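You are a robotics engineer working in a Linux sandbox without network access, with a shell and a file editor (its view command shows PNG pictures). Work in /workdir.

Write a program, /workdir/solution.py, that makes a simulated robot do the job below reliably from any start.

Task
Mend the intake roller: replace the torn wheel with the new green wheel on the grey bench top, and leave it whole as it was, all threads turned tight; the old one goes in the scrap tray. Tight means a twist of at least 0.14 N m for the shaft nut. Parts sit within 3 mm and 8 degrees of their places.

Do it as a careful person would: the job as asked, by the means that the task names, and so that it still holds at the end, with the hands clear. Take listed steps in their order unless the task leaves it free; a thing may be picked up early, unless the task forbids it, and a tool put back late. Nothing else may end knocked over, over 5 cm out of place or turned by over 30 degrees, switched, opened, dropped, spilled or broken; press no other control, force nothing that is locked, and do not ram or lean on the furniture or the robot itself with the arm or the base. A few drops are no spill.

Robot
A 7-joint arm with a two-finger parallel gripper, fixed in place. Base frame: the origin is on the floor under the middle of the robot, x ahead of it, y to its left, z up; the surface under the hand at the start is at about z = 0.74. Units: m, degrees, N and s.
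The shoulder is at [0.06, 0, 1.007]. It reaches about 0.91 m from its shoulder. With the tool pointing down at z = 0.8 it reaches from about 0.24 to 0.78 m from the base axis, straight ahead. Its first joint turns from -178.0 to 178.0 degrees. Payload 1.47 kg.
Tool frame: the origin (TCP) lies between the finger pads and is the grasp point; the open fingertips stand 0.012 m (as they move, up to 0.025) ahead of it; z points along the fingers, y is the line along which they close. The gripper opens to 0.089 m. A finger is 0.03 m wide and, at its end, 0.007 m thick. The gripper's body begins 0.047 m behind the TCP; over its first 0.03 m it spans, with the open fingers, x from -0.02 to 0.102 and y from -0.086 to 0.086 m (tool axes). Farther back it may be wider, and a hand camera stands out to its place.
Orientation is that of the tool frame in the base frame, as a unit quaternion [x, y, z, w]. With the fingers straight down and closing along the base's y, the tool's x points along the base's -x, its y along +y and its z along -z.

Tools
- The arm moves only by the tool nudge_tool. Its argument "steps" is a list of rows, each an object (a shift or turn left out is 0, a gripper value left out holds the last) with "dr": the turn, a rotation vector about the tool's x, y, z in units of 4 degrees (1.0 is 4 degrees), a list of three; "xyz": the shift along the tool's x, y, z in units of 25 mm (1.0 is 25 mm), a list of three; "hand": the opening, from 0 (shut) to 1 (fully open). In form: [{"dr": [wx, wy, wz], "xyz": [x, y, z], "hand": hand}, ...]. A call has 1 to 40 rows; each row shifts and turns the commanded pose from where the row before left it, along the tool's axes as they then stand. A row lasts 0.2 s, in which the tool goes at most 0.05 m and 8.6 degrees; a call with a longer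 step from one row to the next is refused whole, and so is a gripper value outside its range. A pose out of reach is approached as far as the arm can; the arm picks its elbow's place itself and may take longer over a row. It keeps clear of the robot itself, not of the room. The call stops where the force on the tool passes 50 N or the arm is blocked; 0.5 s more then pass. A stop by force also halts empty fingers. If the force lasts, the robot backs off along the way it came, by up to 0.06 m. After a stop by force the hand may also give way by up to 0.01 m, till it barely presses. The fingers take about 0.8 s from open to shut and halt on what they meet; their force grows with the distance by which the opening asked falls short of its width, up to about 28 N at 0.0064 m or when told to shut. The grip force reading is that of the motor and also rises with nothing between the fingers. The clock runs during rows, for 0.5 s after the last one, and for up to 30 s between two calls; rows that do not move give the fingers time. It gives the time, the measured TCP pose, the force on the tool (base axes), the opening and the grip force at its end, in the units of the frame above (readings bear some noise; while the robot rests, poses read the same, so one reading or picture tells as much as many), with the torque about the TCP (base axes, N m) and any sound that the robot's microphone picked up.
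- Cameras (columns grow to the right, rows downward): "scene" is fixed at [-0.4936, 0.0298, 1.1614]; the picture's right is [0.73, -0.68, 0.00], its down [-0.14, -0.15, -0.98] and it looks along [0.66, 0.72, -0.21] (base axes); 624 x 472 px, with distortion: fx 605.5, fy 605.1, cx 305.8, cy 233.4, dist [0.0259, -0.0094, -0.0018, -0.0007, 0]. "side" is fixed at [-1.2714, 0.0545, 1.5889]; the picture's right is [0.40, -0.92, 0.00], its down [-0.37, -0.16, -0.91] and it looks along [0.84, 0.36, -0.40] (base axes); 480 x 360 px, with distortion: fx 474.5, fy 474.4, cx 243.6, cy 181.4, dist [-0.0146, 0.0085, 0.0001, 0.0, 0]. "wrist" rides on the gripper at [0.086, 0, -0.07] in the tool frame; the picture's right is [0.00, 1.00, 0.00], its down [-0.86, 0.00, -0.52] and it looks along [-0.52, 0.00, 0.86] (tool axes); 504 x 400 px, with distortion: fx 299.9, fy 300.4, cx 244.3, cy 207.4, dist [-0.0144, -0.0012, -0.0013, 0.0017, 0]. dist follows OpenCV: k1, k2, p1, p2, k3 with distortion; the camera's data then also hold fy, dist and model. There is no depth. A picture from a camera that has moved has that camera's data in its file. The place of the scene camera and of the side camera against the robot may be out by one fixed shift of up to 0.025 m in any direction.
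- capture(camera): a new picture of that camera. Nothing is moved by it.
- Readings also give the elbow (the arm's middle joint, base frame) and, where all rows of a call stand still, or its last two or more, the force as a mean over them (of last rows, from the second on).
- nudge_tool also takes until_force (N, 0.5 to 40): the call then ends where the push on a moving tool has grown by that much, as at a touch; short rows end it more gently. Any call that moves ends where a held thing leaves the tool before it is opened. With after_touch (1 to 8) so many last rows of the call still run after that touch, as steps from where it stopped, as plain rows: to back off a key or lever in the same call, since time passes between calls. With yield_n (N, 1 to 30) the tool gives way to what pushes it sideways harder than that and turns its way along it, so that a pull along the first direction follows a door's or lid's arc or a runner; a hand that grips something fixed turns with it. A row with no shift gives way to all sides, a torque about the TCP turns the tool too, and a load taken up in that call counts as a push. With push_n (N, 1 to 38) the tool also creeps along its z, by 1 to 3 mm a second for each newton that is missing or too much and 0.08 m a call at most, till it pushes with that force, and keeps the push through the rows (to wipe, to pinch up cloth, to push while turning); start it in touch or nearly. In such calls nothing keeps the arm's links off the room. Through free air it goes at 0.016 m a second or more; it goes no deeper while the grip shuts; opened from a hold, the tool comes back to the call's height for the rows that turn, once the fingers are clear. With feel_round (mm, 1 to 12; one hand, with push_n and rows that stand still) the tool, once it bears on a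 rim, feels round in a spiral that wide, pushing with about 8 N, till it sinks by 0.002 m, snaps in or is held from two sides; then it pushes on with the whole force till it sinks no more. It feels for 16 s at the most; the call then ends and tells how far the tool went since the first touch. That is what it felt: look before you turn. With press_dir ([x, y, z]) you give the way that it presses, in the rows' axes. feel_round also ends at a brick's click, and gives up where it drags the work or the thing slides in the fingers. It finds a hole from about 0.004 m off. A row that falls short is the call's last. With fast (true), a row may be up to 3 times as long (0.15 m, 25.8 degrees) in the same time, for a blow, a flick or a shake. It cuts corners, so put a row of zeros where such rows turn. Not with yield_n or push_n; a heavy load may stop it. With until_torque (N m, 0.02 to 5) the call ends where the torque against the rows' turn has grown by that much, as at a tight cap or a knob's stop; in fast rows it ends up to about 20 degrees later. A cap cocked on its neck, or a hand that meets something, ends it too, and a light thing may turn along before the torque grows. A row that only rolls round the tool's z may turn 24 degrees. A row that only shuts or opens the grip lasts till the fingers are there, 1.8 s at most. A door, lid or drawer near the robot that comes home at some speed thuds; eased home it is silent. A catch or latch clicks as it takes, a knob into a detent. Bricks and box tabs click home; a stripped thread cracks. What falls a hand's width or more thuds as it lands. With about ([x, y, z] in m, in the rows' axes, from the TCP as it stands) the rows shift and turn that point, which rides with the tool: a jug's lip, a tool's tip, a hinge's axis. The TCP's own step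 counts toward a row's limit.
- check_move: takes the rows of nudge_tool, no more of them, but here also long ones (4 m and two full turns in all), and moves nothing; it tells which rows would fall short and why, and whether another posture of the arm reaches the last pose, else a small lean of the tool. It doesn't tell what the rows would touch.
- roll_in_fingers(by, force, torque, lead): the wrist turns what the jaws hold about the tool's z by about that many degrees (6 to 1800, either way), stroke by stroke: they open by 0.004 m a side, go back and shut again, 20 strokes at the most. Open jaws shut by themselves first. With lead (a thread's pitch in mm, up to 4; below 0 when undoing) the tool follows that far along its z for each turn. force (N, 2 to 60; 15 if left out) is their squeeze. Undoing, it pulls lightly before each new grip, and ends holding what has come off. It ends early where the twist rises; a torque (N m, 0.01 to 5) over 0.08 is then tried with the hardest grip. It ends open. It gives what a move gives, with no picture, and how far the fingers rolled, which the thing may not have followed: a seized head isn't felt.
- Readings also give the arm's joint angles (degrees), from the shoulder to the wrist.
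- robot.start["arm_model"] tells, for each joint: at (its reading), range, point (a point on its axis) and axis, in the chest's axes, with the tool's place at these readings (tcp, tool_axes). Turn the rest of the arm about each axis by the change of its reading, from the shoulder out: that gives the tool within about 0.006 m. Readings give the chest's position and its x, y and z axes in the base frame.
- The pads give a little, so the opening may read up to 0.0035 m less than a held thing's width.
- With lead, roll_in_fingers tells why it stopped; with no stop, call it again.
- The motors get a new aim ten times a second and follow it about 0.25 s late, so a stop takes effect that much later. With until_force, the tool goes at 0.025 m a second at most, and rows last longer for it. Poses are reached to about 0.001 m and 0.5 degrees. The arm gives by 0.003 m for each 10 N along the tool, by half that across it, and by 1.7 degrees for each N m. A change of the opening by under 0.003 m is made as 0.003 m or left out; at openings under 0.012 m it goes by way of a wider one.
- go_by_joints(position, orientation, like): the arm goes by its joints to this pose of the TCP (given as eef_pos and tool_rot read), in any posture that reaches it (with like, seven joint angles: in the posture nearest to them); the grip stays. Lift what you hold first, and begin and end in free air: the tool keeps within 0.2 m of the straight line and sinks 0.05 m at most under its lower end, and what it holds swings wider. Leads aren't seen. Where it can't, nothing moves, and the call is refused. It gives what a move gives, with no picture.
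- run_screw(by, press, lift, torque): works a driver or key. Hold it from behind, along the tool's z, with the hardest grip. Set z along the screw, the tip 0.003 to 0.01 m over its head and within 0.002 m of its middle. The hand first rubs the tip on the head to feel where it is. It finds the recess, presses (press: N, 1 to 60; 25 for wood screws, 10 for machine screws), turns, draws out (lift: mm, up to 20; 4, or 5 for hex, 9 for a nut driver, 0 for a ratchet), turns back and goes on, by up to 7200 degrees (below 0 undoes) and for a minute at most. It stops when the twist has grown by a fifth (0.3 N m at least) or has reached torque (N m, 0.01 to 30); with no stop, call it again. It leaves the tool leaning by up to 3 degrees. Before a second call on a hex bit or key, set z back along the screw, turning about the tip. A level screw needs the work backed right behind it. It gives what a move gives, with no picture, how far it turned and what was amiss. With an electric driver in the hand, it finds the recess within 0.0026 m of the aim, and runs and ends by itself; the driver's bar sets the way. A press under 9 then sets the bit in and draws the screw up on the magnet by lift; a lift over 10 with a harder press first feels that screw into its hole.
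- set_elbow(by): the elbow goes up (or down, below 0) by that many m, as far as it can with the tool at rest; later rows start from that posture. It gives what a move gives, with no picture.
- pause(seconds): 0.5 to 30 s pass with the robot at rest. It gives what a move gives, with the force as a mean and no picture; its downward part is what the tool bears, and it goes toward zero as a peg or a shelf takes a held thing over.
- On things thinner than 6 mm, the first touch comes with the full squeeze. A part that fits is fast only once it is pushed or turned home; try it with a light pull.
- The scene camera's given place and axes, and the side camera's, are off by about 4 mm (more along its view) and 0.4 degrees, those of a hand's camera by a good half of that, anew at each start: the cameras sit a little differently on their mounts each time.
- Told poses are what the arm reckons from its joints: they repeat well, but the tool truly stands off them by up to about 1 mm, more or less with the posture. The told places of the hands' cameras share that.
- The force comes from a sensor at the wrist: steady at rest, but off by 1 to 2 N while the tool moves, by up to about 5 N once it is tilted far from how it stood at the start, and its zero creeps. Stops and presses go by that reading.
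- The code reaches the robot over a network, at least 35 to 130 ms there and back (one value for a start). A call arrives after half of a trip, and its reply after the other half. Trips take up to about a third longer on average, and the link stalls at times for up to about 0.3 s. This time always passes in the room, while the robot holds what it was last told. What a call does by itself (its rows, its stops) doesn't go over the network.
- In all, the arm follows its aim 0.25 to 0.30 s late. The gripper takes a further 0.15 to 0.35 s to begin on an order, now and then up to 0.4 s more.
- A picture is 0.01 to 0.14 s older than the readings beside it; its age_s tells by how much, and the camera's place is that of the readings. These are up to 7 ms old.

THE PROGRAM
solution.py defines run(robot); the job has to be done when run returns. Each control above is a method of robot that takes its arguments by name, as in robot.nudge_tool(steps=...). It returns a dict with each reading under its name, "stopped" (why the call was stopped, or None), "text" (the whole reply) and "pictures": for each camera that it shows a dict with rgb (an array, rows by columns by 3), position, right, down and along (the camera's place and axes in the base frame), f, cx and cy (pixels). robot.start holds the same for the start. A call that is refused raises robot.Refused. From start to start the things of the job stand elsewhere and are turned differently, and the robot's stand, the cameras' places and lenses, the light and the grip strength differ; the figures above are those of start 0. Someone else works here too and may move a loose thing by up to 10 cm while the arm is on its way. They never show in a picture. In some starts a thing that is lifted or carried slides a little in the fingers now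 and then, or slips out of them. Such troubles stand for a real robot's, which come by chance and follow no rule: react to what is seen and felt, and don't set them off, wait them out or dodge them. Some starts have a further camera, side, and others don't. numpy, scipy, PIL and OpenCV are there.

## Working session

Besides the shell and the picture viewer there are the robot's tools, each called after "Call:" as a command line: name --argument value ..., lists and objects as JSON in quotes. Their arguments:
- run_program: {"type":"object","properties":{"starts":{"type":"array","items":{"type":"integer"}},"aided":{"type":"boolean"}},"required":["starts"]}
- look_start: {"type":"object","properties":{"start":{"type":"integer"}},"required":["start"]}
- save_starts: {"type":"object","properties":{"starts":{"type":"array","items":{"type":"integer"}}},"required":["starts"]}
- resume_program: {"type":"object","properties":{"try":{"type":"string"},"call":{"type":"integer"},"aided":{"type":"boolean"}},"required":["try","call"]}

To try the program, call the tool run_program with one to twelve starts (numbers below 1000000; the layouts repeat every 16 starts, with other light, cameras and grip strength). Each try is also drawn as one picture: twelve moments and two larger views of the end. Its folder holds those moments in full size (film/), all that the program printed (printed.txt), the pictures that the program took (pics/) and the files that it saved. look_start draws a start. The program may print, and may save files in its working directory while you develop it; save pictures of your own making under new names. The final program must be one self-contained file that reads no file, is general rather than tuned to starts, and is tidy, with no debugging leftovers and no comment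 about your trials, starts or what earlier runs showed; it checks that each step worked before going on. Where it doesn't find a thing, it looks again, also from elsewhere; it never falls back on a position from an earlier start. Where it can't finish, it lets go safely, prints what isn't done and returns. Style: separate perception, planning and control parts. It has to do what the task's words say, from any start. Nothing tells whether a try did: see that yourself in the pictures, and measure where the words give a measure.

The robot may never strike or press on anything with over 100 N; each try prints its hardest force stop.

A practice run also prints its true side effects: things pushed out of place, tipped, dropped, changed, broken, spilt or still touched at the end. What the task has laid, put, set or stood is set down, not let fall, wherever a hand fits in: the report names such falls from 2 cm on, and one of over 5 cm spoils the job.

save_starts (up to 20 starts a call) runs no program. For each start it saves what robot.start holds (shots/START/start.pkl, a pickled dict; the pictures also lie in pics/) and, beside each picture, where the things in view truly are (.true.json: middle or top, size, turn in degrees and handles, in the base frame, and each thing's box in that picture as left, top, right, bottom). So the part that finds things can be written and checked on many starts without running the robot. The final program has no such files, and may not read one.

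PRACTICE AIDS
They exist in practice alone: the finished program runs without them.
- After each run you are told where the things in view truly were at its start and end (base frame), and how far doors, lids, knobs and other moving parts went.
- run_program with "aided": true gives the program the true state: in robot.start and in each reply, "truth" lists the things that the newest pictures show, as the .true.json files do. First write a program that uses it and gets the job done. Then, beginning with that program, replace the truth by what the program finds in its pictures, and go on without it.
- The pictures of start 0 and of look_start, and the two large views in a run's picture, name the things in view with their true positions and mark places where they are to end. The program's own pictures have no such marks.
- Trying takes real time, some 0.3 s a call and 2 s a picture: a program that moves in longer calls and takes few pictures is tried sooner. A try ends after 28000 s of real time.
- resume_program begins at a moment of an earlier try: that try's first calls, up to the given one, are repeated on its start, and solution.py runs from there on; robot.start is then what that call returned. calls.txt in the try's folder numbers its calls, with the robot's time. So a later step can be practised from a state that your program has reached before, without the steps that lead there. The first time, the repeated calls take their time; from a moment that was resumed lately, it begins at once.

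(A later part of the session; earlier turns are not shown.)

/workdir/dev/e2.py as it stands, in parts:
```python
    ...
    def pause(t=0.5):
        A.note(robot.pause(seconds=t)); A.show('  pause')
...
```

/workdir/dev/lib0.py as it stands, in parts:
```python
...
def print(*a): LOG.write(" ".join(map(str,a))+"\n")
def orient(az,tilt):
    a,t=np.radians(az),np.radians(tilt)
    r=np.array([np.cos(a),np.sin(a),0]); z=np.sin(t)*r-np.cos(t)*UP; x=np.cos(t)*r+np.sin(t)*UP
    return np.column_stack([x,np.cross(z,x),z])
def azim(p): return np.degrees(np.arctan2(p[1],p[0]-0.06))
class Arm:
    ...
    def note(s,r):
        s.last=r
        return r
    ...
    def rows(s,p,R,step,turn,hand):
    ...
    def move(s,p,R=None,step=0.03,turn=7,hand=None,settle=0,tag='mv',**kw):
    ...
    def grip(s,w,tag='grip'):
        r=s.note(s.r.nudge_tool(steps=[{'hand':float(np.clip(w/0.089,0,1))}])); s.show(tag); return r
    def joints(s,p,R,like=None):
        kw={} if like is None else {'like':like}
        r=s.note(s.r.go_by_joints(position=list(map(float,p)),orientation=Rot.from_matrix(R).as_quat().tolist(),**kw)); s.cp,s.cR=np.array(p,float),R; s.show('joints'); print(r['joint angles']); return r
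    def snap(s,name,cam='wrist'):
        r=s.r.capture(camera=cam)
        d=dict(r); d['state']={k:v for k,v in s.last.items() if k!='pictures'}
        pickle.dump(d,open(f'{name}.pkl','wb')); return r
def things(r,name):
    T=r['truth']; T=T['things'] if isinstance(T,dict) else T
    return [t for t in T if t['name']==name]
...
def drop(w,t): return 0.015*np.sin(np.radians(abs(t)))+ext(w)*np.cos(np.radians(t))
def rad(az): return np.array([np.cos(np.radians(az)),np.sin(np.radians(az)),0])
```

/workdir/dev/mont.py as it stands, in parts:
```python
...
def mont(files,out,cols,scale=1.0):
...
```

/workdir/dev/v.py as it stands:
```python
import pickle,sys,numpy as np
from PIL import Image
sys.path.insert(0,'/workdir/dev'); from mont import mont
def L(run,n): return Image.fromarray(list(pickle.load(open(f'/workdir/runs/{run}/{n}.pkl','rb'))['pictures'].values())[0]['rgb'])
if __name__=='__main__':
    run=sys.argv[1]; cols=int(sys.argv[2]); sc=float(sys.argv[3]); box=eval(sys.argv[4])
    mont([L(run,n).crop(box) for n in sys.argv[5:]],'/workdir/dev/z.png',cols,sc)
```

View /workdir/dev/z.png

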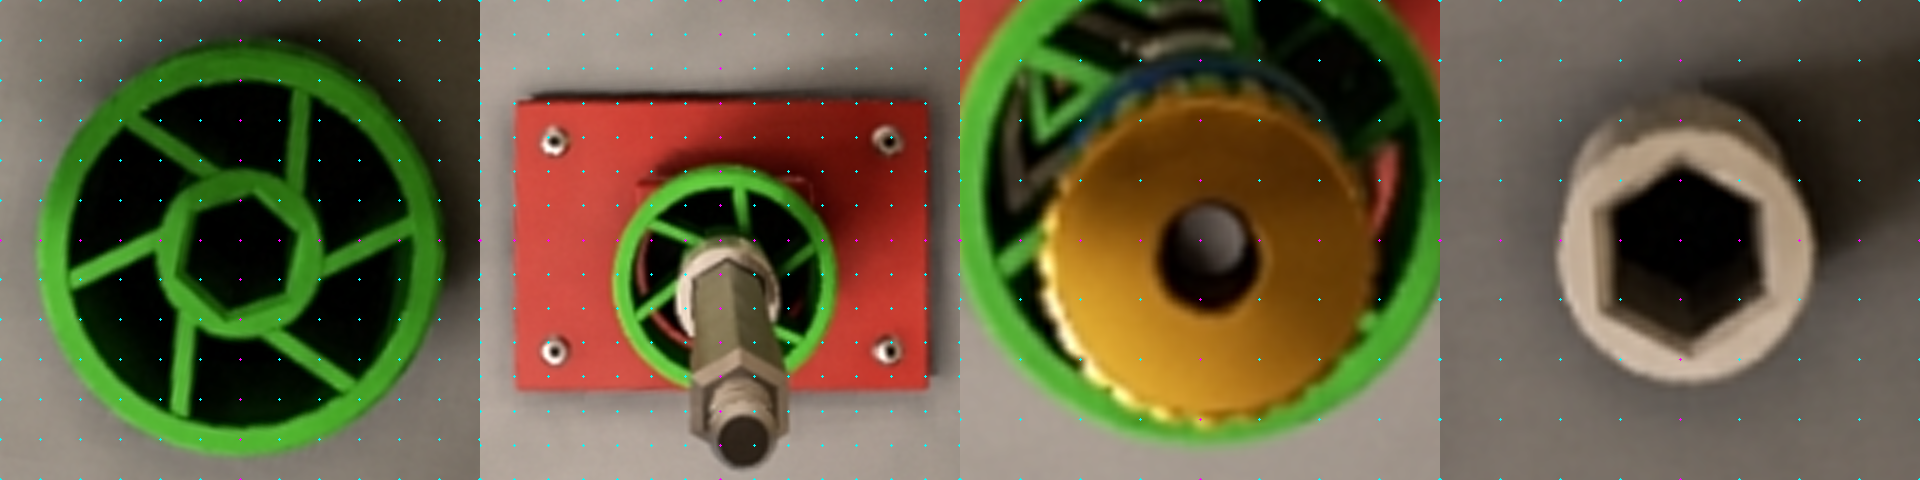

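```bash
cd /workdir && cat > dev/e5.py <<'E'
def run(robot):
    A=Arm(robot); T=31
    def still(n):
        A.note(robot.pause(seconds=0.5)); return A.snap(n)
    def wheel(r): 
        t=[t for t in things(r,'green wheel') if np.hypot(*(np.array(t['centre'])-c)[:2])>0.03]
        print('   wheel',[(k['centre'],k['yaw'],k['tilt']) for k in t],'tray',[k.get('top') for k in things(r,'scrap tray')])
        return np.array(t[0]['centre'])*[1,1,0] if t else None
    c=np.array(things(robot.start,'shaft nut')[0]['centre'])*[1,1,0]; az=azim(c); S=np.array([0.06,0,0]); d=np.linalg.norm(c-S)
    wheel(robot.start)
    A.joints(S+(d-0.1)*rad(az)+[0,0,1.15],orient(az,T),like=[az,0,0,110,0,45,0]); wheel(still('o0'))
    for k,da in enumerate([-22,15]):
        A.move(S+(d-0.1)*rad(az+da)+[0,0,1.15],orient(az+da,T)); wheel(still(f'o{k+1}'))
    for tgt,R in [(S+0.38*rad(az)+[0,0,0.77],orient(az,T)),(S+0.45*rad(az)+[0,0,0.77],orient(az,T)),(S+0.5*rad(az+20)+[0,0,0.77],orient(az+20,T)),(c+[0,0,0.85],orient(az-30,T)),(S+0.88*rad(az)+[0,0,0.77],orient(az,T))]:
        r=robot.check_move(steps=A.rows(tgt,R,0.1,30,None)); print('CHECK',{k:v for k,v in r.items() if k not in('truth','pictures','text')})
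    A.move(c+[0,0,0.97],orient(az,T)); still('k0')
    for k,da in enumerate([0,-90,90]):
        if k==2: A.move(c+[0,0,0.955],orient(az,0),tag='x')
        A.move(c+[0,0,0.955],orient(az+da,0)); r=still(f'k{k+1}'); print(A.last['joint angles'])
    A.move(c+[0,0,1.05],orient(az,T)); w=wheel(still('k4'))
    v=c-w; aw=azim(w); rel=(np.degrees(np.arctan2(-v[1],-v[0]))-aw+180)%360-180
    ag=aw if abs(rel)>60 else aw+rel-60*np.sign(rel)
    if abs(rel)>140: ag=aw+30*np.sign(rel)
    print('rel',rel,ag-aw)
    s=w-0.01*rad(ag); h=drop(0.051,T)+0.003
    A.move(s+[0,0,1.0],orient(ag,T)); A.move(s+[0,0,0.82]); w2=wheel(still('w0')); print(A.last['joint angles'])
    if w2 is None or np.linalg.norm(w2-w)>0.005: print('MOVED'); return
    A.move(s+[0,0,0.74+h],step=0.005,until_force=6,hand=0.8); A.grip(0.039); still('w1')
    A.move(s+[0,0,0.78+h]); wheel(still('w2')); A.move(s+[0,0,0.97]); wheel(still('w3'))
    A.move(c-0.08*rad(az)+[0,0,0.97],orient(az,T)); wheel(still('w4'))
    A.move(c-0.01*rad(az)+[0,0,0.96],orient(az,T)); still('w5')
    A.move(s+[0,0,0.97],orient(ag,T)); A.move(s+[0,0,0.755+h]); wheel(still('w6')); A.move(s+[0,0,0.735+h],until_force=3,step=0.002); A.grip(0.07); A.move(s+[0,0,0.82]); wheel(still('w7'))
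E
cat dev/lib0.py dev/e5.py > solution.py
```

```text
(no output)
```

Call:
run_program --starts '[1,2,3,4,7,8,9,13]' --aided true

```text
start 1: the program ran to its end; ended at 70 s after 59 calls; force stops 0; side effects: none; picture: runs/006_start1/film.png
truly, at the start (base frame, m): roller pulley middle [0.528, -0.412, 0.778], turned -135.0 degrees; green wheel middle [0.528, -0.412, 0.797], turned -135.0 degrees; hex spacer middle [0.528, -0.412, 0.818], turned -135.0 degrees; green wheel middle [0.441, -0.533, 0.751], turned -137.0 degrees; hex spacer middle [0.528, -0.412, 0.86], turned -135.0 degrees; green wheel middle [0.528, -0.412, 0.88], turned -135.0 degrees; shaft collar middle [0.528, -0.412, 0.897], turned -135.0 degrees; shaft nut middle [0.528, -0.412, 0.912], turned -135.0 degrees; torn wheel middle [0.528, -0.412, 0.839], turned -135.0 degrees
truly, at the end (base frame, m): roller pulley middle [0.528, -0.412, 0.778], turned -135.0 degrees; green wheel middle [0.528, -0.412, 0.797], turned -135.0 degrees; hex spacer middle [0.528, -0.412, 0.818], turned -135.0 degrees; green wheel middle [0.44, -0.534, 0.751], turned -137.0 degrees; hex spacer middle [0.528, -0.412, 0.86], turned -135.0 degrees; green wheel middle [0.528, -0.412, 0.88], turned -135.0 degrees; shaft collar middle [0.528, -0.412, 0.897], turned -135.0 degrees; shaft nut middle [0.528, -0.412, 0.912], turned -135.0 degrees; torn wheel middle [0.528, -0.412, 0.839], turned -135.0 degrees; scrap tray top [0.315, -0.625, 0.744], turned -105.0 degrees; scrap tray middle [0.315, -0.625, 0.76], turned -105.0 degrees; intake roller leaflet middle [0.696, -0.633, 0.873], turned -145.0 degrees; guard nut middle [0.715, -0.19, 0.758], turned -135.0 degrees

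start 2: the program ran to its end; ended at 65 s after 59 calls; force stops 0; side effects: none; picture: runs/006_start2/film.png
truly, at the start (base frame, m): roller pulley middle [0.565, 0.183, 0.778], turned -90.0 degrees; green wheel middle [0.565, 0.183, 0.797], turned -90.0 degrees; hex spacer middle [0.565, 0.183, 0.818], turned -90.0 degrees; green wheel middle [0.471, 0.166, 0.751], turned 107.0 degrees; hex spacer middle [0.565, 0.183, 0.86], turned -90.0 degrees; green wheel middle [0.565, 0.183, 0.88], turned -90.0 degrees; shaft collar middle [0.565, 0.183, 0.897], turned -90.0 degrees; shaft nut middle [0.565, 0.183, 0.912], turned -90.0 degrees; torn wheel middle [0.565, 0.183, 0.839], turned -90.0 degrees; scrap tray top [0.499, -0.091, 0.744], turned -8.0 degrees; scrap tray middle [0.499, -0.091, 0.76], turned -8.0 degrees
truly, at the end (base frame, m): roller pulley middle [0.565, 0.183, 0.778], turned -90.0 degrees; green wheel middle [0.565, 0.183, 0.797], turned -90.0 degrees; hex spacer middle [0.565, 0.183, 0.818], turned -90.0 degrees; green wheel middle [0.472, 0.167, 0.751], turned 106.0 degrees; hex spacer middle [0.565, 0.183, 0.86], turned -90.0 degrees; green wheel middle [0.565, 0.183, 0.88], turned -90.0 degrees; shaft collar middle [0.565, 0.183, 0.897], turned -90.0 degrees; shaft nut middle [0.565, 0.183, 0.912], turned -90.0 degrees; torn wheel middle [0.565, 0.183, 0.839], turned -90.0 degrees; scrap tray top [0.499, -0.091, 0.744], turned -8.0 degrees; scrap tray middle [0.499, -0.091, 0.76], turned -8.0 degrees; intake roller leaflet middle [0.78, 0.164, 0.873], turned -75.0 degrees; guard nut middle [0.54, 0.472, 0.758], turned -90.0 degrees; guard nut middle [0.54, 0.522, 0.758], turned -90.0 degrees; guard board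 middle [0.58, 0.547, 0.751], turned -90.0 degrees; fuse guard middle [0.616, 0.547, 0.763], turned -90.0 degrees

start 3: the program ran to its end; ended at 64 s after 59 calls; force stops 0; side effects: ir wheel2 is still touched; picture: runs/006_start3/film.png
truly, at the start (base frame, m): roller pulley middle [0.168, 0.615, 0.778], turned 0.0 degrees; green wheel middle [0.168, 0.615, 0.797], turned 0.0 degrees; hex spacer middle [0.168, 0.615, 0.818], turned 0.0 degrees; green wheel middle [0.236, 0.708, 0.751], turned -99.0 degrees; hex spacer middle [0.168, 0.615, 0.86], turned 0.0 degrees; green wheel middle [0.168, 0.615, 0.88], turned 0.0 degrees; shaft collar middle [0.168, 0.615, 0.897], turned 0.0 degrees; shaft nut middle [0.168, 0.615, 0.912], turned 0.0 degrees; torn wheel middle [0.168, 0.615, 0.839], turned 0.0 degrees; scrap tray top [0.361, 0.54, 0.744], turned -23.0 degrees; guard nut middle [-0.121, 0.59, 0.758], turned 0.0 degrees; guard nut middle [-0.171, 0.59, 0.758], turned 0.0 degrees
truly, at the end (base frame, m): roller pulley middle [0.168, 0.615, 0.778], turned -3.0 degrees; green wheel middle [0.168, 0.615, 0.797], turned -3.0 degrees; hex spacer middle [0.168, 0.615, 0.818], turned -3.0 degrees; green wheel middle [0.238, 0.71, 0.751], turned -100.0 degrees; hex spacer middle [0.168, 0.615, 0.86], turned 0.0 degrees; green wheel middle [0.168, 0.615, 0.882], turned 0.0 degrees; shaft collar middle [0.168, 0.615, 0.899], turned -1.0 degrees; shaft nut middle [0.168, 0.615, 0.912], turned 0.0 degrees; torn wheel middle [0.168, 0.615, 0.839], turned 1.0 degrees; intake roller leaflet middle [0.291, 0.897, 0.873], turned -14.0 degrees; scrap tray middle [0.361, 0.54, 0.76], turned -23.0 degrees; guard nut middle [-0.121,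 0.59, 0.758], turned 0.0 degrees; guard nut middle [-0.171, 0.59, 0.758], turned 0.0 degrees; fuse guard middle [-0.196, 0.666, 0.763], turned 0.0 degrees; guard board middle [-0.196, 0.63, 0.751], turned 0.0 degrees

start 4: the program ran to its end; ended at 67 s after 59 calls; force stops 0; side effects: none; picture: runs/006_start4/film.png
truly, at the start (base frame, m): roller pulley middle [0.665, 0.183, 0.778], turned -90.0 degrees; green wheel middle [0.665, 0.183, 0.797], turned -90.0 degrees; hex spacer middle [0.665, 0.183, 0.818], turned -90.0 degrees; green wheel middle [0.628, 0.019, 0.751], turned -46.0 degrees; hex spacer middle [0.665, 0.183, 0.86], turned -90.0 degrees; green wheel middle [0.665, 0.183, 0.88], turned -90.0 degrees; shaft collar middle [0.665, 0.183, 0.897], turned -90.0 degrees; shaft nut middle [0.665, 0.183, 0.912], turned -90.0 degrees; torn wheel middle [0.665, 0.183, 0.839], turned -90.0 degrees; scrap tray top [0.613, -0.121, 0.744], turned -69.0 degrees
truly, at the end (base frame, m): roller pulley middle [0.665, 0.183, 0.778], turned -90.0 degrees; green wheel middle [0.665, 0.183, 0.797], turned -90.0 degrees; hex spacer middle [0.665, 0.183, 0.818], turned -90.0 degrees; green wheel middle [0.628, 0.02, 0.751], turned -46.0 degrees; hex spacer middle [0.665, 0.183, 0.86], turned -90.0 degrees; green wheel middle [0.665, 0.183, 0.88], turned -90.0 degrees; shaft collar middle [0.665, 0.183, 0.897], turned -90.0 degrees; shaft nut middle [0.665, 0.183, 0.912], turned -90.0 degrees; torn wheel middle [0.665, 0.183, 0.839], turned -90.0 degrees; scrap tray top [0.613, -0.121, 0.744], turned -69.0 degrees; scrap tray middle [0.613, -0.121, 0.76], turned -69.0 degrees; intake roller leaflet middle [0.91, 0.249, 0.873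], turned -97.0 degrees

start 7: the program ran to its end; ended at 64 s after 59 calls; force stops 0; side effects: ir wheel2 is still touched; picture: runs/006_start7/film.png
truly, at the start (base frame, m): roller pulley middle [0.665, 0.183, 0.778], turned -90.0 degrees; green wheel middle [0.665, 0.183, 0.797], turned -90.0 degrees; hex spacer middle [0.665, 0.183, 0.818], turned -90.0 degrees; green wheel middle [0.767, 0.14, 0.751], turned 34.0 degrees; hex spacer middle [0.665, 0.183, 0.86], turned -90.0 degrees; green wheel middle [0.665, 0.183, 0.88], turned -90.0 degrees; shaft collar middle [0.665, 0.183, 0.897], turned -90.0 degrees; shaft nut middle [0.665, 0.183, 0.912], turned -90.0 degrees; torn wheel middle [0.665, 0.183, 0.839], turned -90.0 degrees; scrap tray top [0.65, -0.129, 0.744], turned -57.0 degrees
truly, at the end (base frame, m): roller pulley middle [0.665, 0.183, 0.778], turned -92.0 degrees; green wheel middle [0.665, 0.183, 0.797], turned -92.0 degrees; hex spacer middle [0.665, 0.183, 0.818], turned -92.0 degrees; green wheel middle [0.767, 0.141, 0.751], turned 35.0 degrees; hex spacer middle [0.665, 0.183, 0.86], turned -88.0 degrees; green wheel middle [0.665, 0.183, 0.882], turned -89.0 degrees; shaft collar middle [0.665, 0.183, 0.899], turned -90.0 degrees; shaft nut middle [0.665, 0.183, 0.912], turned -90.0 degrees; torn wheel middle [0.665, 0.183, 0.839], turned -91.0 degrees; scrap tray top [0.65, -0.129, 0.744], turned -57.0 degrees; intake roller leaflet middle [0.962, 0.233, 0.873], turned -94.0 degrees; scrap tray middle [0.65, -0.129, 0.76], turned -57.0 degrees; guard nut middle [0.64, 0.472, 0.758], turned -90.0 degrees; guard nut middle [0.64, 0.522, 0.758], turned -90.0 degrees; fuse guard middle [0.716, 0.547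, 0.763], turned -90.0 degrees; guard board middle [0.68, 0.547, 0.751], turned -90.0 degrees

start 8: the program ran to its end; ended at 70 s after 59 calls; force stops 4, the hardest at 58 N; side effects: ir torn is still touched; picture: runs/006_start8/film.png
truly, at the start (base frame, m): roller pulley middle [0.483, 0.458, 0.778], turned -45.0 degrees; green wheel middle [0.483, 0.458, 0.797], turned -45.0 degrees; hex spacer middle [0.483, 0.458, 0.818], turned -45.0 degrees; green wheel middle [0.53, 0.541, 0.751], turned -51.0 degrees; hex spacer middle [0.483, 0.458, 0.86], turned -45.0 degrees; green wheel middle [0.483, 0.458, 0.88], turned -45.0 degrees; shaft collar middle [0.483, 0.458, 0.897], turned -45.0 degrees; shaft nut middle [0.483, 0.458, 0.912], turned -45.0 degrees; torn wheel middle [0.483, 0.458, 0.839], turned -45.0 degrees; scrap tray top [0.605, 0.304, 0.744], turned 76.0 degrees
truly, at the end (base frame, m): roller pulley middle [0.483, 0.458, 0.778], turned -45.0 degrees; green wheel middle [0.483, 0.458, 0.797], turned -45.0 degrees; hex spacer middle [0.483, 0.458, 0.818], turned -45.0 degrees; green wheel middle [0.578, 0.499, 0.751], turned -52.0 degrees; hex spacer middle [0.482, 0.458, 0.861], turned -45.0 degrees; green wheel middle [0.482, 0.458, 0.882], turned -45.0 degrees; shaft collar middle [0.483, 0.458, 0.899], turned -45.0 degrees; shaft nut middle [0.483, 0.458, 0.912], turned -45.0 degrees; torn wheel middle [0.482, 0.458, 0.84], turned -45.0 degrees; intake roller leaflet middle [0.649, 0.67, 0.873], turned -51.0 degrees; scrap tray middle [0.605, 0.304, 0.76], turned 76.0 degrees; guard nut middle [0.261, 0.645, 0.758], turned -45.0 degrees; guard nut middle [0.225, 0.68, 0.758], turned -45.0 degrees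; fuse guard middle [0.261, 0.751, 0.763], turned -45.0 degrees; guard board middle [0.236, 0.726, 0.751], turned -45.0 degrees; white standoff middle [0.19, 0.715, 0.768], turned -45.0 degrees

start 9: the program ran to its end; ended at 68 s after 59 calls; force stops 0; side effects: none; picture: runs/006_start9/film.png
truly, at the start (base frame, m): roller pulley middle [0.529, -0.341, 0.778], turned -135.0 degrees; green wheel middle [0.529, -0.341, 0.797], turned -135.0 degrees; hex spacer middle [0.529, -0.341, 0.818], turned -135.0 degrees; green wheel middle [0.438, -0.464, 0.751], turned -1.0 degrees; hex spacer middle [0.529, -0.341, 0.86], turned -135.0 degrees; green wheel middle [0.529, -0.341, 0.88], turned -135.0 degrees; shaft collar middle [0.529, -0.341, 0.897], turned -135.0 degrees; shaft nut middle [0.529, -0.341, 0.912], turned -135.0 degrees; torn wheel middle [0.529, -0.341, 0.839], turned -135.0 degrees; scrap tray top [0.365, -0.609, 0.744], turned -165.0 degrees; scrap tray middle [0.365, -0.609, 0.76], turned -165.0 degrees
truly, at the end (base frame, m): roller pulley middle [0.529, -0.341, 0.778], turned -135.0 degrees; green wheel middle [0.529, -0.341, 0.797], turned -135.0 degrees; hex spacer middle [0.529, -0.341, 0.818], turned -135.0 degrees; green wheel middle [0.439, -0.464, 0.751], turned -1.0 degrees; hex spacer middle [0.529, -0.341, 0.86], turned -135.0 degrees; green wheel middle [0.529, -0.341, 0.88], turned -135.0 degrees; shaft collar middle [0.529, -0.341, 0.897], turned -135.0 degrees; shaft nut middle [0.529, -0.341, 0.912], turned -135.0 degrees; torn wheel middle [0.529, -0.341, 0.839], turned -135.0 degrees; scrap tray top [0.365, -0.609, 0.744], turned -165.0 degrees; scrap tray middle [0.365, -0.609, 0.76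], turned -165.0 degrees; intake roller leaflet middle [0.726, -0.485, 0.873], turned -136.0 degrees; guard nut middle [0.715, -0.119, 0.758], turned -135.0 degrees

start 13: the program ran to its end; ended at 69 s after 59 calls; force stops 0; side effects: none; picture: runs/006_start13/film.png
truly, at the start (base frame, m): roller pulley middle [0.387, -0.553, 0.778], turned -135.0 degrees; green wheel middle [0.387, -0.553, 0.797], turned -135.0 degrees; hex spacer middle [0.387, -0.553, 0.818], turned -135.0 degrees; green wheel middle [0.395, -0.707, 0.751], turned 88.0 degrees; hex spacer middle [0.387, -0.553, 0.86], turned -135.0 degrees; green wheel middle [0.387, -0.553, 0.88], turned -135.0 degrees; shaft collar middle [0.387, -0.553, 0.897], turned -135.0 degrees; shaft nut middle [0.387, -0.553, 0.912], turned -135.0 degrees; torn wheel middle [0.387, -0.553, 0.839], turned -135.0 degrees
truly, at the end (base frame, m): roller pulley middle [0.387, -0.553, 0.778], turned -135.0 degrees; green wheel middle [0.387, -0.553, 0.797], turned -135.0 degrees; hex spacer middle [0.387, -0.553, 0.818], turned -135.0 degrees; green wheel middle [0.395, -0.707, 0.751], turned 88.0 degrees; hex spacer middle [0.387, -0.553, 0.86], turned -135.0 degrees; green wheel middle [0.387, -0.553, 0.88], turned -135.0 degrees; shaft collar middle [0.387, -0.553, 0.897], turned -135.0 degrees; shaft nut middle [0.387, -0.553, 0.912], turned -135.0 degrees; torn wheel middle [0.387, -0.553, 0.839], turned -135.0 degrees; intake roller leaflet middle [0.558, -0.833, 0.873], turned -139.0 degrees; scrap tray middle [0.147, -0.718, 0.76], turned -117.0 degrees; guard nut middle [0.574, -0.331, 0.758], turned -135.0 degrees
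```

```bash
cd /workdir; ls runs; for d in runs/*_start{1,3}; do grep CHECK $d/log.txt | cut -c1-420; done; for d in runs/*_start{1,2,3,4,7,8,9,13}; do echo $d; grep -E "wheel|MOVED|stopped|rel" $d/log.txt | grep -v CHECK| sed 's/tray.*//' | uniq | tr '\n' ' ' | sed 's/  */ /g; s/wheel//g'; echo; done
```

```text
002_start0
003_start0
004_start0
005_start0
006_start1
006_start13
006_start2
006_start3
006_start4
006_start7
006_start8
006_start9
CHECK {'stopped': None, 'every row is in reach': ''}
CHECK {'stopped': None, 'every row is in reach': ''}
CHECK {'stopped': None, 'every row is in reach': ''}
CHECK {'stopped': None, 'every row is in reach': ''}
CHECK {'stopped': None, 'would fall short': 'row 6 (row 6: the arm is stretched; short by 0.057 m and 1.0 degrees; no clear posture reaches the last pose from here)'}
CHECK {'stopped': None, 'every row is in reach': ''}
CHECK {'stopped': None, 'every row is in reach': ''}
CHECK {'stopped': None, 'every row is in reach': ''}
CHECK {'stopped': None, 'every row is in reach': ''}
CHECK {'stopped': None, 'would fall short': 'row 6 (row 6: the arm is stretched; short by 0.058 m and 1.0 degrees; no clear posture reaches the last pose from here)'}
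runs/006_start1
  [([0.441, -0.533, 0.751], -137.0, 0)] rel -71.27445705807857 0.0  [([0.441, -0.533, 0.751], -137.0, 0)]  [([0.439, -0.533, 0.791], -137.0, 1)]  [([0.439, -0.533, 0.951], -137.0, 1)]  [([0.474, -0.366, 0.951], -124.0, 1)]  [([0.44, -0.533, 0.765], -137.0, 1)] mv t 66.8 p [ 0.4358 -0.5251 0.7707] err [ 0.6 -0.2 5.7] rerr [-0.21 -0.18 0.09] F [-0.1, -0.4, 0.1] T [0.01, -0.08, 0.05] op 0.0503 27.7 stop stopped in row 10: the force on the tool changed by as much as was ask  [([0.44, -0.534, 0.751], -137.0, 0)] 
runs/006_start2
  [([0.471, 0.166, 0.751], 107.0, 0)] rel 168.25776391049754 29.999999999999996  [([0.471, 0.166, 0.751], 107.0, 0)]  [([0.471, 0.167, 0.791], 106.0, 0)]  [([0.471, 0.167, 0.95], 106.0, 0)]  [([0.499, 0.16, 0.951], 74.0, 0)]  [([0.472, 0.167, 0.766], 106.0, 0)] mv t 61.4 p [0.4659 0.1597 0.7709] err [1.1 1.6 5.9] rerr [ 0. 0.06 -0.18] F [1.3, 0.2, 0.0] T [-0.02, 0.16, 0.07] op 0.0504 27.8 stop stopped in row 10: the force on the tool changed by as much as was ask  [([0.472, 0.167, 0.751], 106.0, 0)] 
runs/006_start3
  [([0.236, 0.708, 0.751], -99.0, 0)] rel -22.21357672909616 37.78642327090384  [([0.236, 0.708, 0.751], -99.0, 0)] mv t 41.2 p [0.2404 0.7042 0.8393] err [ 0.4 5.3 69.3] rerr [-0.87 2.15 -0.07] F [-0.2, -0.7, -0.3] T [0.08, 0.01, -0.04] op 0.0707 0.1 stop stopped in row 3: the force on the tool changed by as much as was aske  [([0.236, 0.708, 0.751], -99.0, 0)]  [([0.237, 0.71, 0.751], -99.0, 0)] mv t 60.8 p [0.2405 0.6991 0.7895] err [ 0.5 0.2 24.5] rerr [ 0.44 -0.36 -0.22] F [0.1, 1.0, 1.4] T [-0.02, -0.01, -0.02] op 0.0392 0.5 stop stopped in row 3: the force on the tool changed by as much as was aske  [([0.238, 0.71, 0.751], -100.0, 0)] 
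runs/006_start4
  [([0.628, 0.019, 0.751], -46.0, 0)] rel -104.6295019629674 0.0  [([0.628, 0.019, 0.751], -46.0, 0)]  [([0.627, 0.02, 0.79], -46.0, 0)]  [([0.627, 0.019, 0.95], -46.0, 0)]  [([0.597, 0.163, 0.951], -31.0, 0)]  [([0.628, 0.02, 0.766], -46.0, 0)] mv t 63.2 p [0.6192 0.0194 0.771 ] err [1.2 0.7 6. ] rerr [ 0.07 -0.21 0. ] F [-0.3, 0.7, 0.1] T [-0.07, 0.0, -0.03] op 0.0508 28.0 stop stopped in row 10: the force on the tool changed by as much as was ask  [([0.628, 0.02, 0.751], -46.0, 0)] 
runs/006_start7
  [([0.767, 0.14, 0.751], 34.0, 0)] rel -34.05955966775008 25.94044033224992  [([0.767, 0.14, 0.751], 34.0, 0)] mv t 41.2 p [0.7654 0.1369 0.8388] err [ 6.4 2.9 68.8] rerr [ 2.92 2.03 -0.34] F [-0.5, -0.3, 1.2] T [0.04, -0.02, -0.03] op 0.0708 0.0 stop stopped in row 3: the force on the tool changed by as much as was aske  [([0.767, 0.14, 0.751], 34.0, 0)]  [([0.768, 0.141, 0.751], 34.0, 0)] mv t 60.3 p [0.7608 0.1322 0.7891] err [ 1.8 -1.8 24.1] rerr [-0.24 -0.56 0.15] F [0.1, 0.0, 2.2] T [0.1, 0.03, -0.03] op 0.0392 0.7 stop stopped in row 3: the force on the tool changed by as much as was aske  [([0.767, 0.141, 0.751], 35.0, 0)] 
runs/006_start8
  [([0.53, 0.541, 0.751], -51.0, 0)] rel 11.461494340664274 -48.538505659335726  [([0.53, 0.541, 0.751], -51.0, 0)] mv t 43.3 p [0.5261 0.5501 0.8452] err [ 6.1 9.2 75.2] rerr [-3.7 1.66 1.71] F [-0.2, -0.1, 0.5] T [0.04, -0.01, 0.02] op 0.0712 0.1 stop stopped in row 3: the force on the tool changed by as much as was aske  [([0.578, 0.499, 0.751], -52.0, 0)] mv t 49.9 p [0.511 0.538 0.8123] err [ -9. -2.9 -157.7] rerr [-4.89 4.14 1.93] F [3.1, 5.1, -1.0] T [-0.18, 0.15, 0.16] op 0.0356 0.0 stop stopped in row 6: the force on the tool passed its limit at 58 N (the  [([0.578, 0.499, 0.751], -52.0, 0)] mv t 52.3 p [0.5037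 0.5385 0.8159] err [ 75. 139.3 -154.1] rerr [ -9.69 2.31 -37.89] F [2.4, 3.6, -1.3] T [-0.06, 0.07, 0.15] op 0.026 0.0 stop stopped in row 3: the force on the tool passed its limit at 56 N (the  [([0.578, 0.499, 0.751], -52.0, 0)] mv t 54.7 p [0.4964 0.5401 0.818 ] err [ 20.2 89.4 -142. ] rerr [ -8.66 2.92 -32.07] F [3.3, 4.2, -3.3] T [0.02, 0.04, 0.23] op 0.0212 0.0 stop stopped in row 3: the force on the tool passed its limit at 55 N (the mv t 57.8 p [0.5075 0.5386 0.8354] err [ -12.5 -2.3 -134.6] rerr [-6.59 5.26 1.75] F [2.5, 8.5, -0.8] T [-0.22, -0.1, 0.12] op 0.016 0.1 stop stopped in row 6: the arm was blocked (hand on something outside); the  [([0.578, 0.499, 0.751], -52.0, 0)] mv t 62.4 p [0.5169 0.5346 0.7708] err [-3.1 -6.3 5.8] rerr [-1.33 0.53 -0.45] F [-0.5, -0.5, 0.7] T [0.05, -0.05, 0.04] op 0.0176 0.1 stop stopped in row 8: the force on the tool changed by as much as was aske mv t 69.1 p [0.5168 0.5449 0.762 ] err [ -3.2 4. -58. ] rerr [0.6 1.64 1.8 ] F [7.3, 9.8, -6.5] T [0.32, 0.16, 0.18] op 0.0688 0.0 stop stopped in row 2: the force on the tool passed its limit at 55 N (the  [([0.578, 0.499, 0.751], -52.0, 0)] 
runs/006_start9
  [([0.438, -0.464, 0.751], -1.0, 0)] rel -75.66358114951004 0.0  [([0.438, -0.464, 0.751], -1.0, 0)]  [([0.438, -0.464, 0.791], -1.0, 0)]  [([0.438, -0.463, 0.951], -1.0, 0)]  [([0.472, -0.3, 0.95], 13.0, 0)]  [([0.438, -0.464, 0.766], -1.0, 0)] mv t 64.1 p [ 0.4329 -0.4568 0.7708] err [ 1.2 -0.6 5.8] rerr [-0.1 -0.16 -0.05] F [-0.2, -1.8, 0.5] T [0.28, -0.04, 0.11] op 0.0504 27.6 stop stopped in row 11: the force on the tool changed by as much as was ask  [([0.439, -0.464, 0.751], -1.0, 0)] 
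runs/006_start13
  [([0.395, -0.707, 0.751], 88.0, 0)] rel -22.37941175869213 37.62058824130787  [([0.395, -0.707, 0.751], 88.0, 0)]  [([0.395, -0.708, 0.79], 88.0, 0)]  [([0.395, -0.707, 0.95], 88.0, 0)]  [([0.351, -0.493, 0.951], 55.0, 0)]  [([0.396, -0.708, 0.765], 88.0, 0)] mv t 65.4 p [ 0.3868 -0.7028 0.7712] err [ 0.7 -0.3 6.2] rerr [-0.1 -0.25 -0.11] F [-0.5, 0.1, 0.1] T [0.01, -0.06, 0.01] op 0.0504 28.1 stop stopped in row 11: the force on the tool changed by as much as was ask  [([0.395, -0.707, 0.751], 88.0, 0)] 
```

```bash
cd /workdir && python3 -c "
import sys; sys.path.insert(0,'dev')
from v import *
mont([L(f'006_start{s}',n) for s,n in [(1,'o0'),(2,'o0'),(3,'o0'),(4,'o1'),(7,'o0'),(8,'o2'),(9,'o0'),(13,'o1'),(1,'w2'),(4,'w4'),(9,'w4'),(13,'w5')]],'dev/z.png',4,0.85)
"
```

```text
(no output)
```

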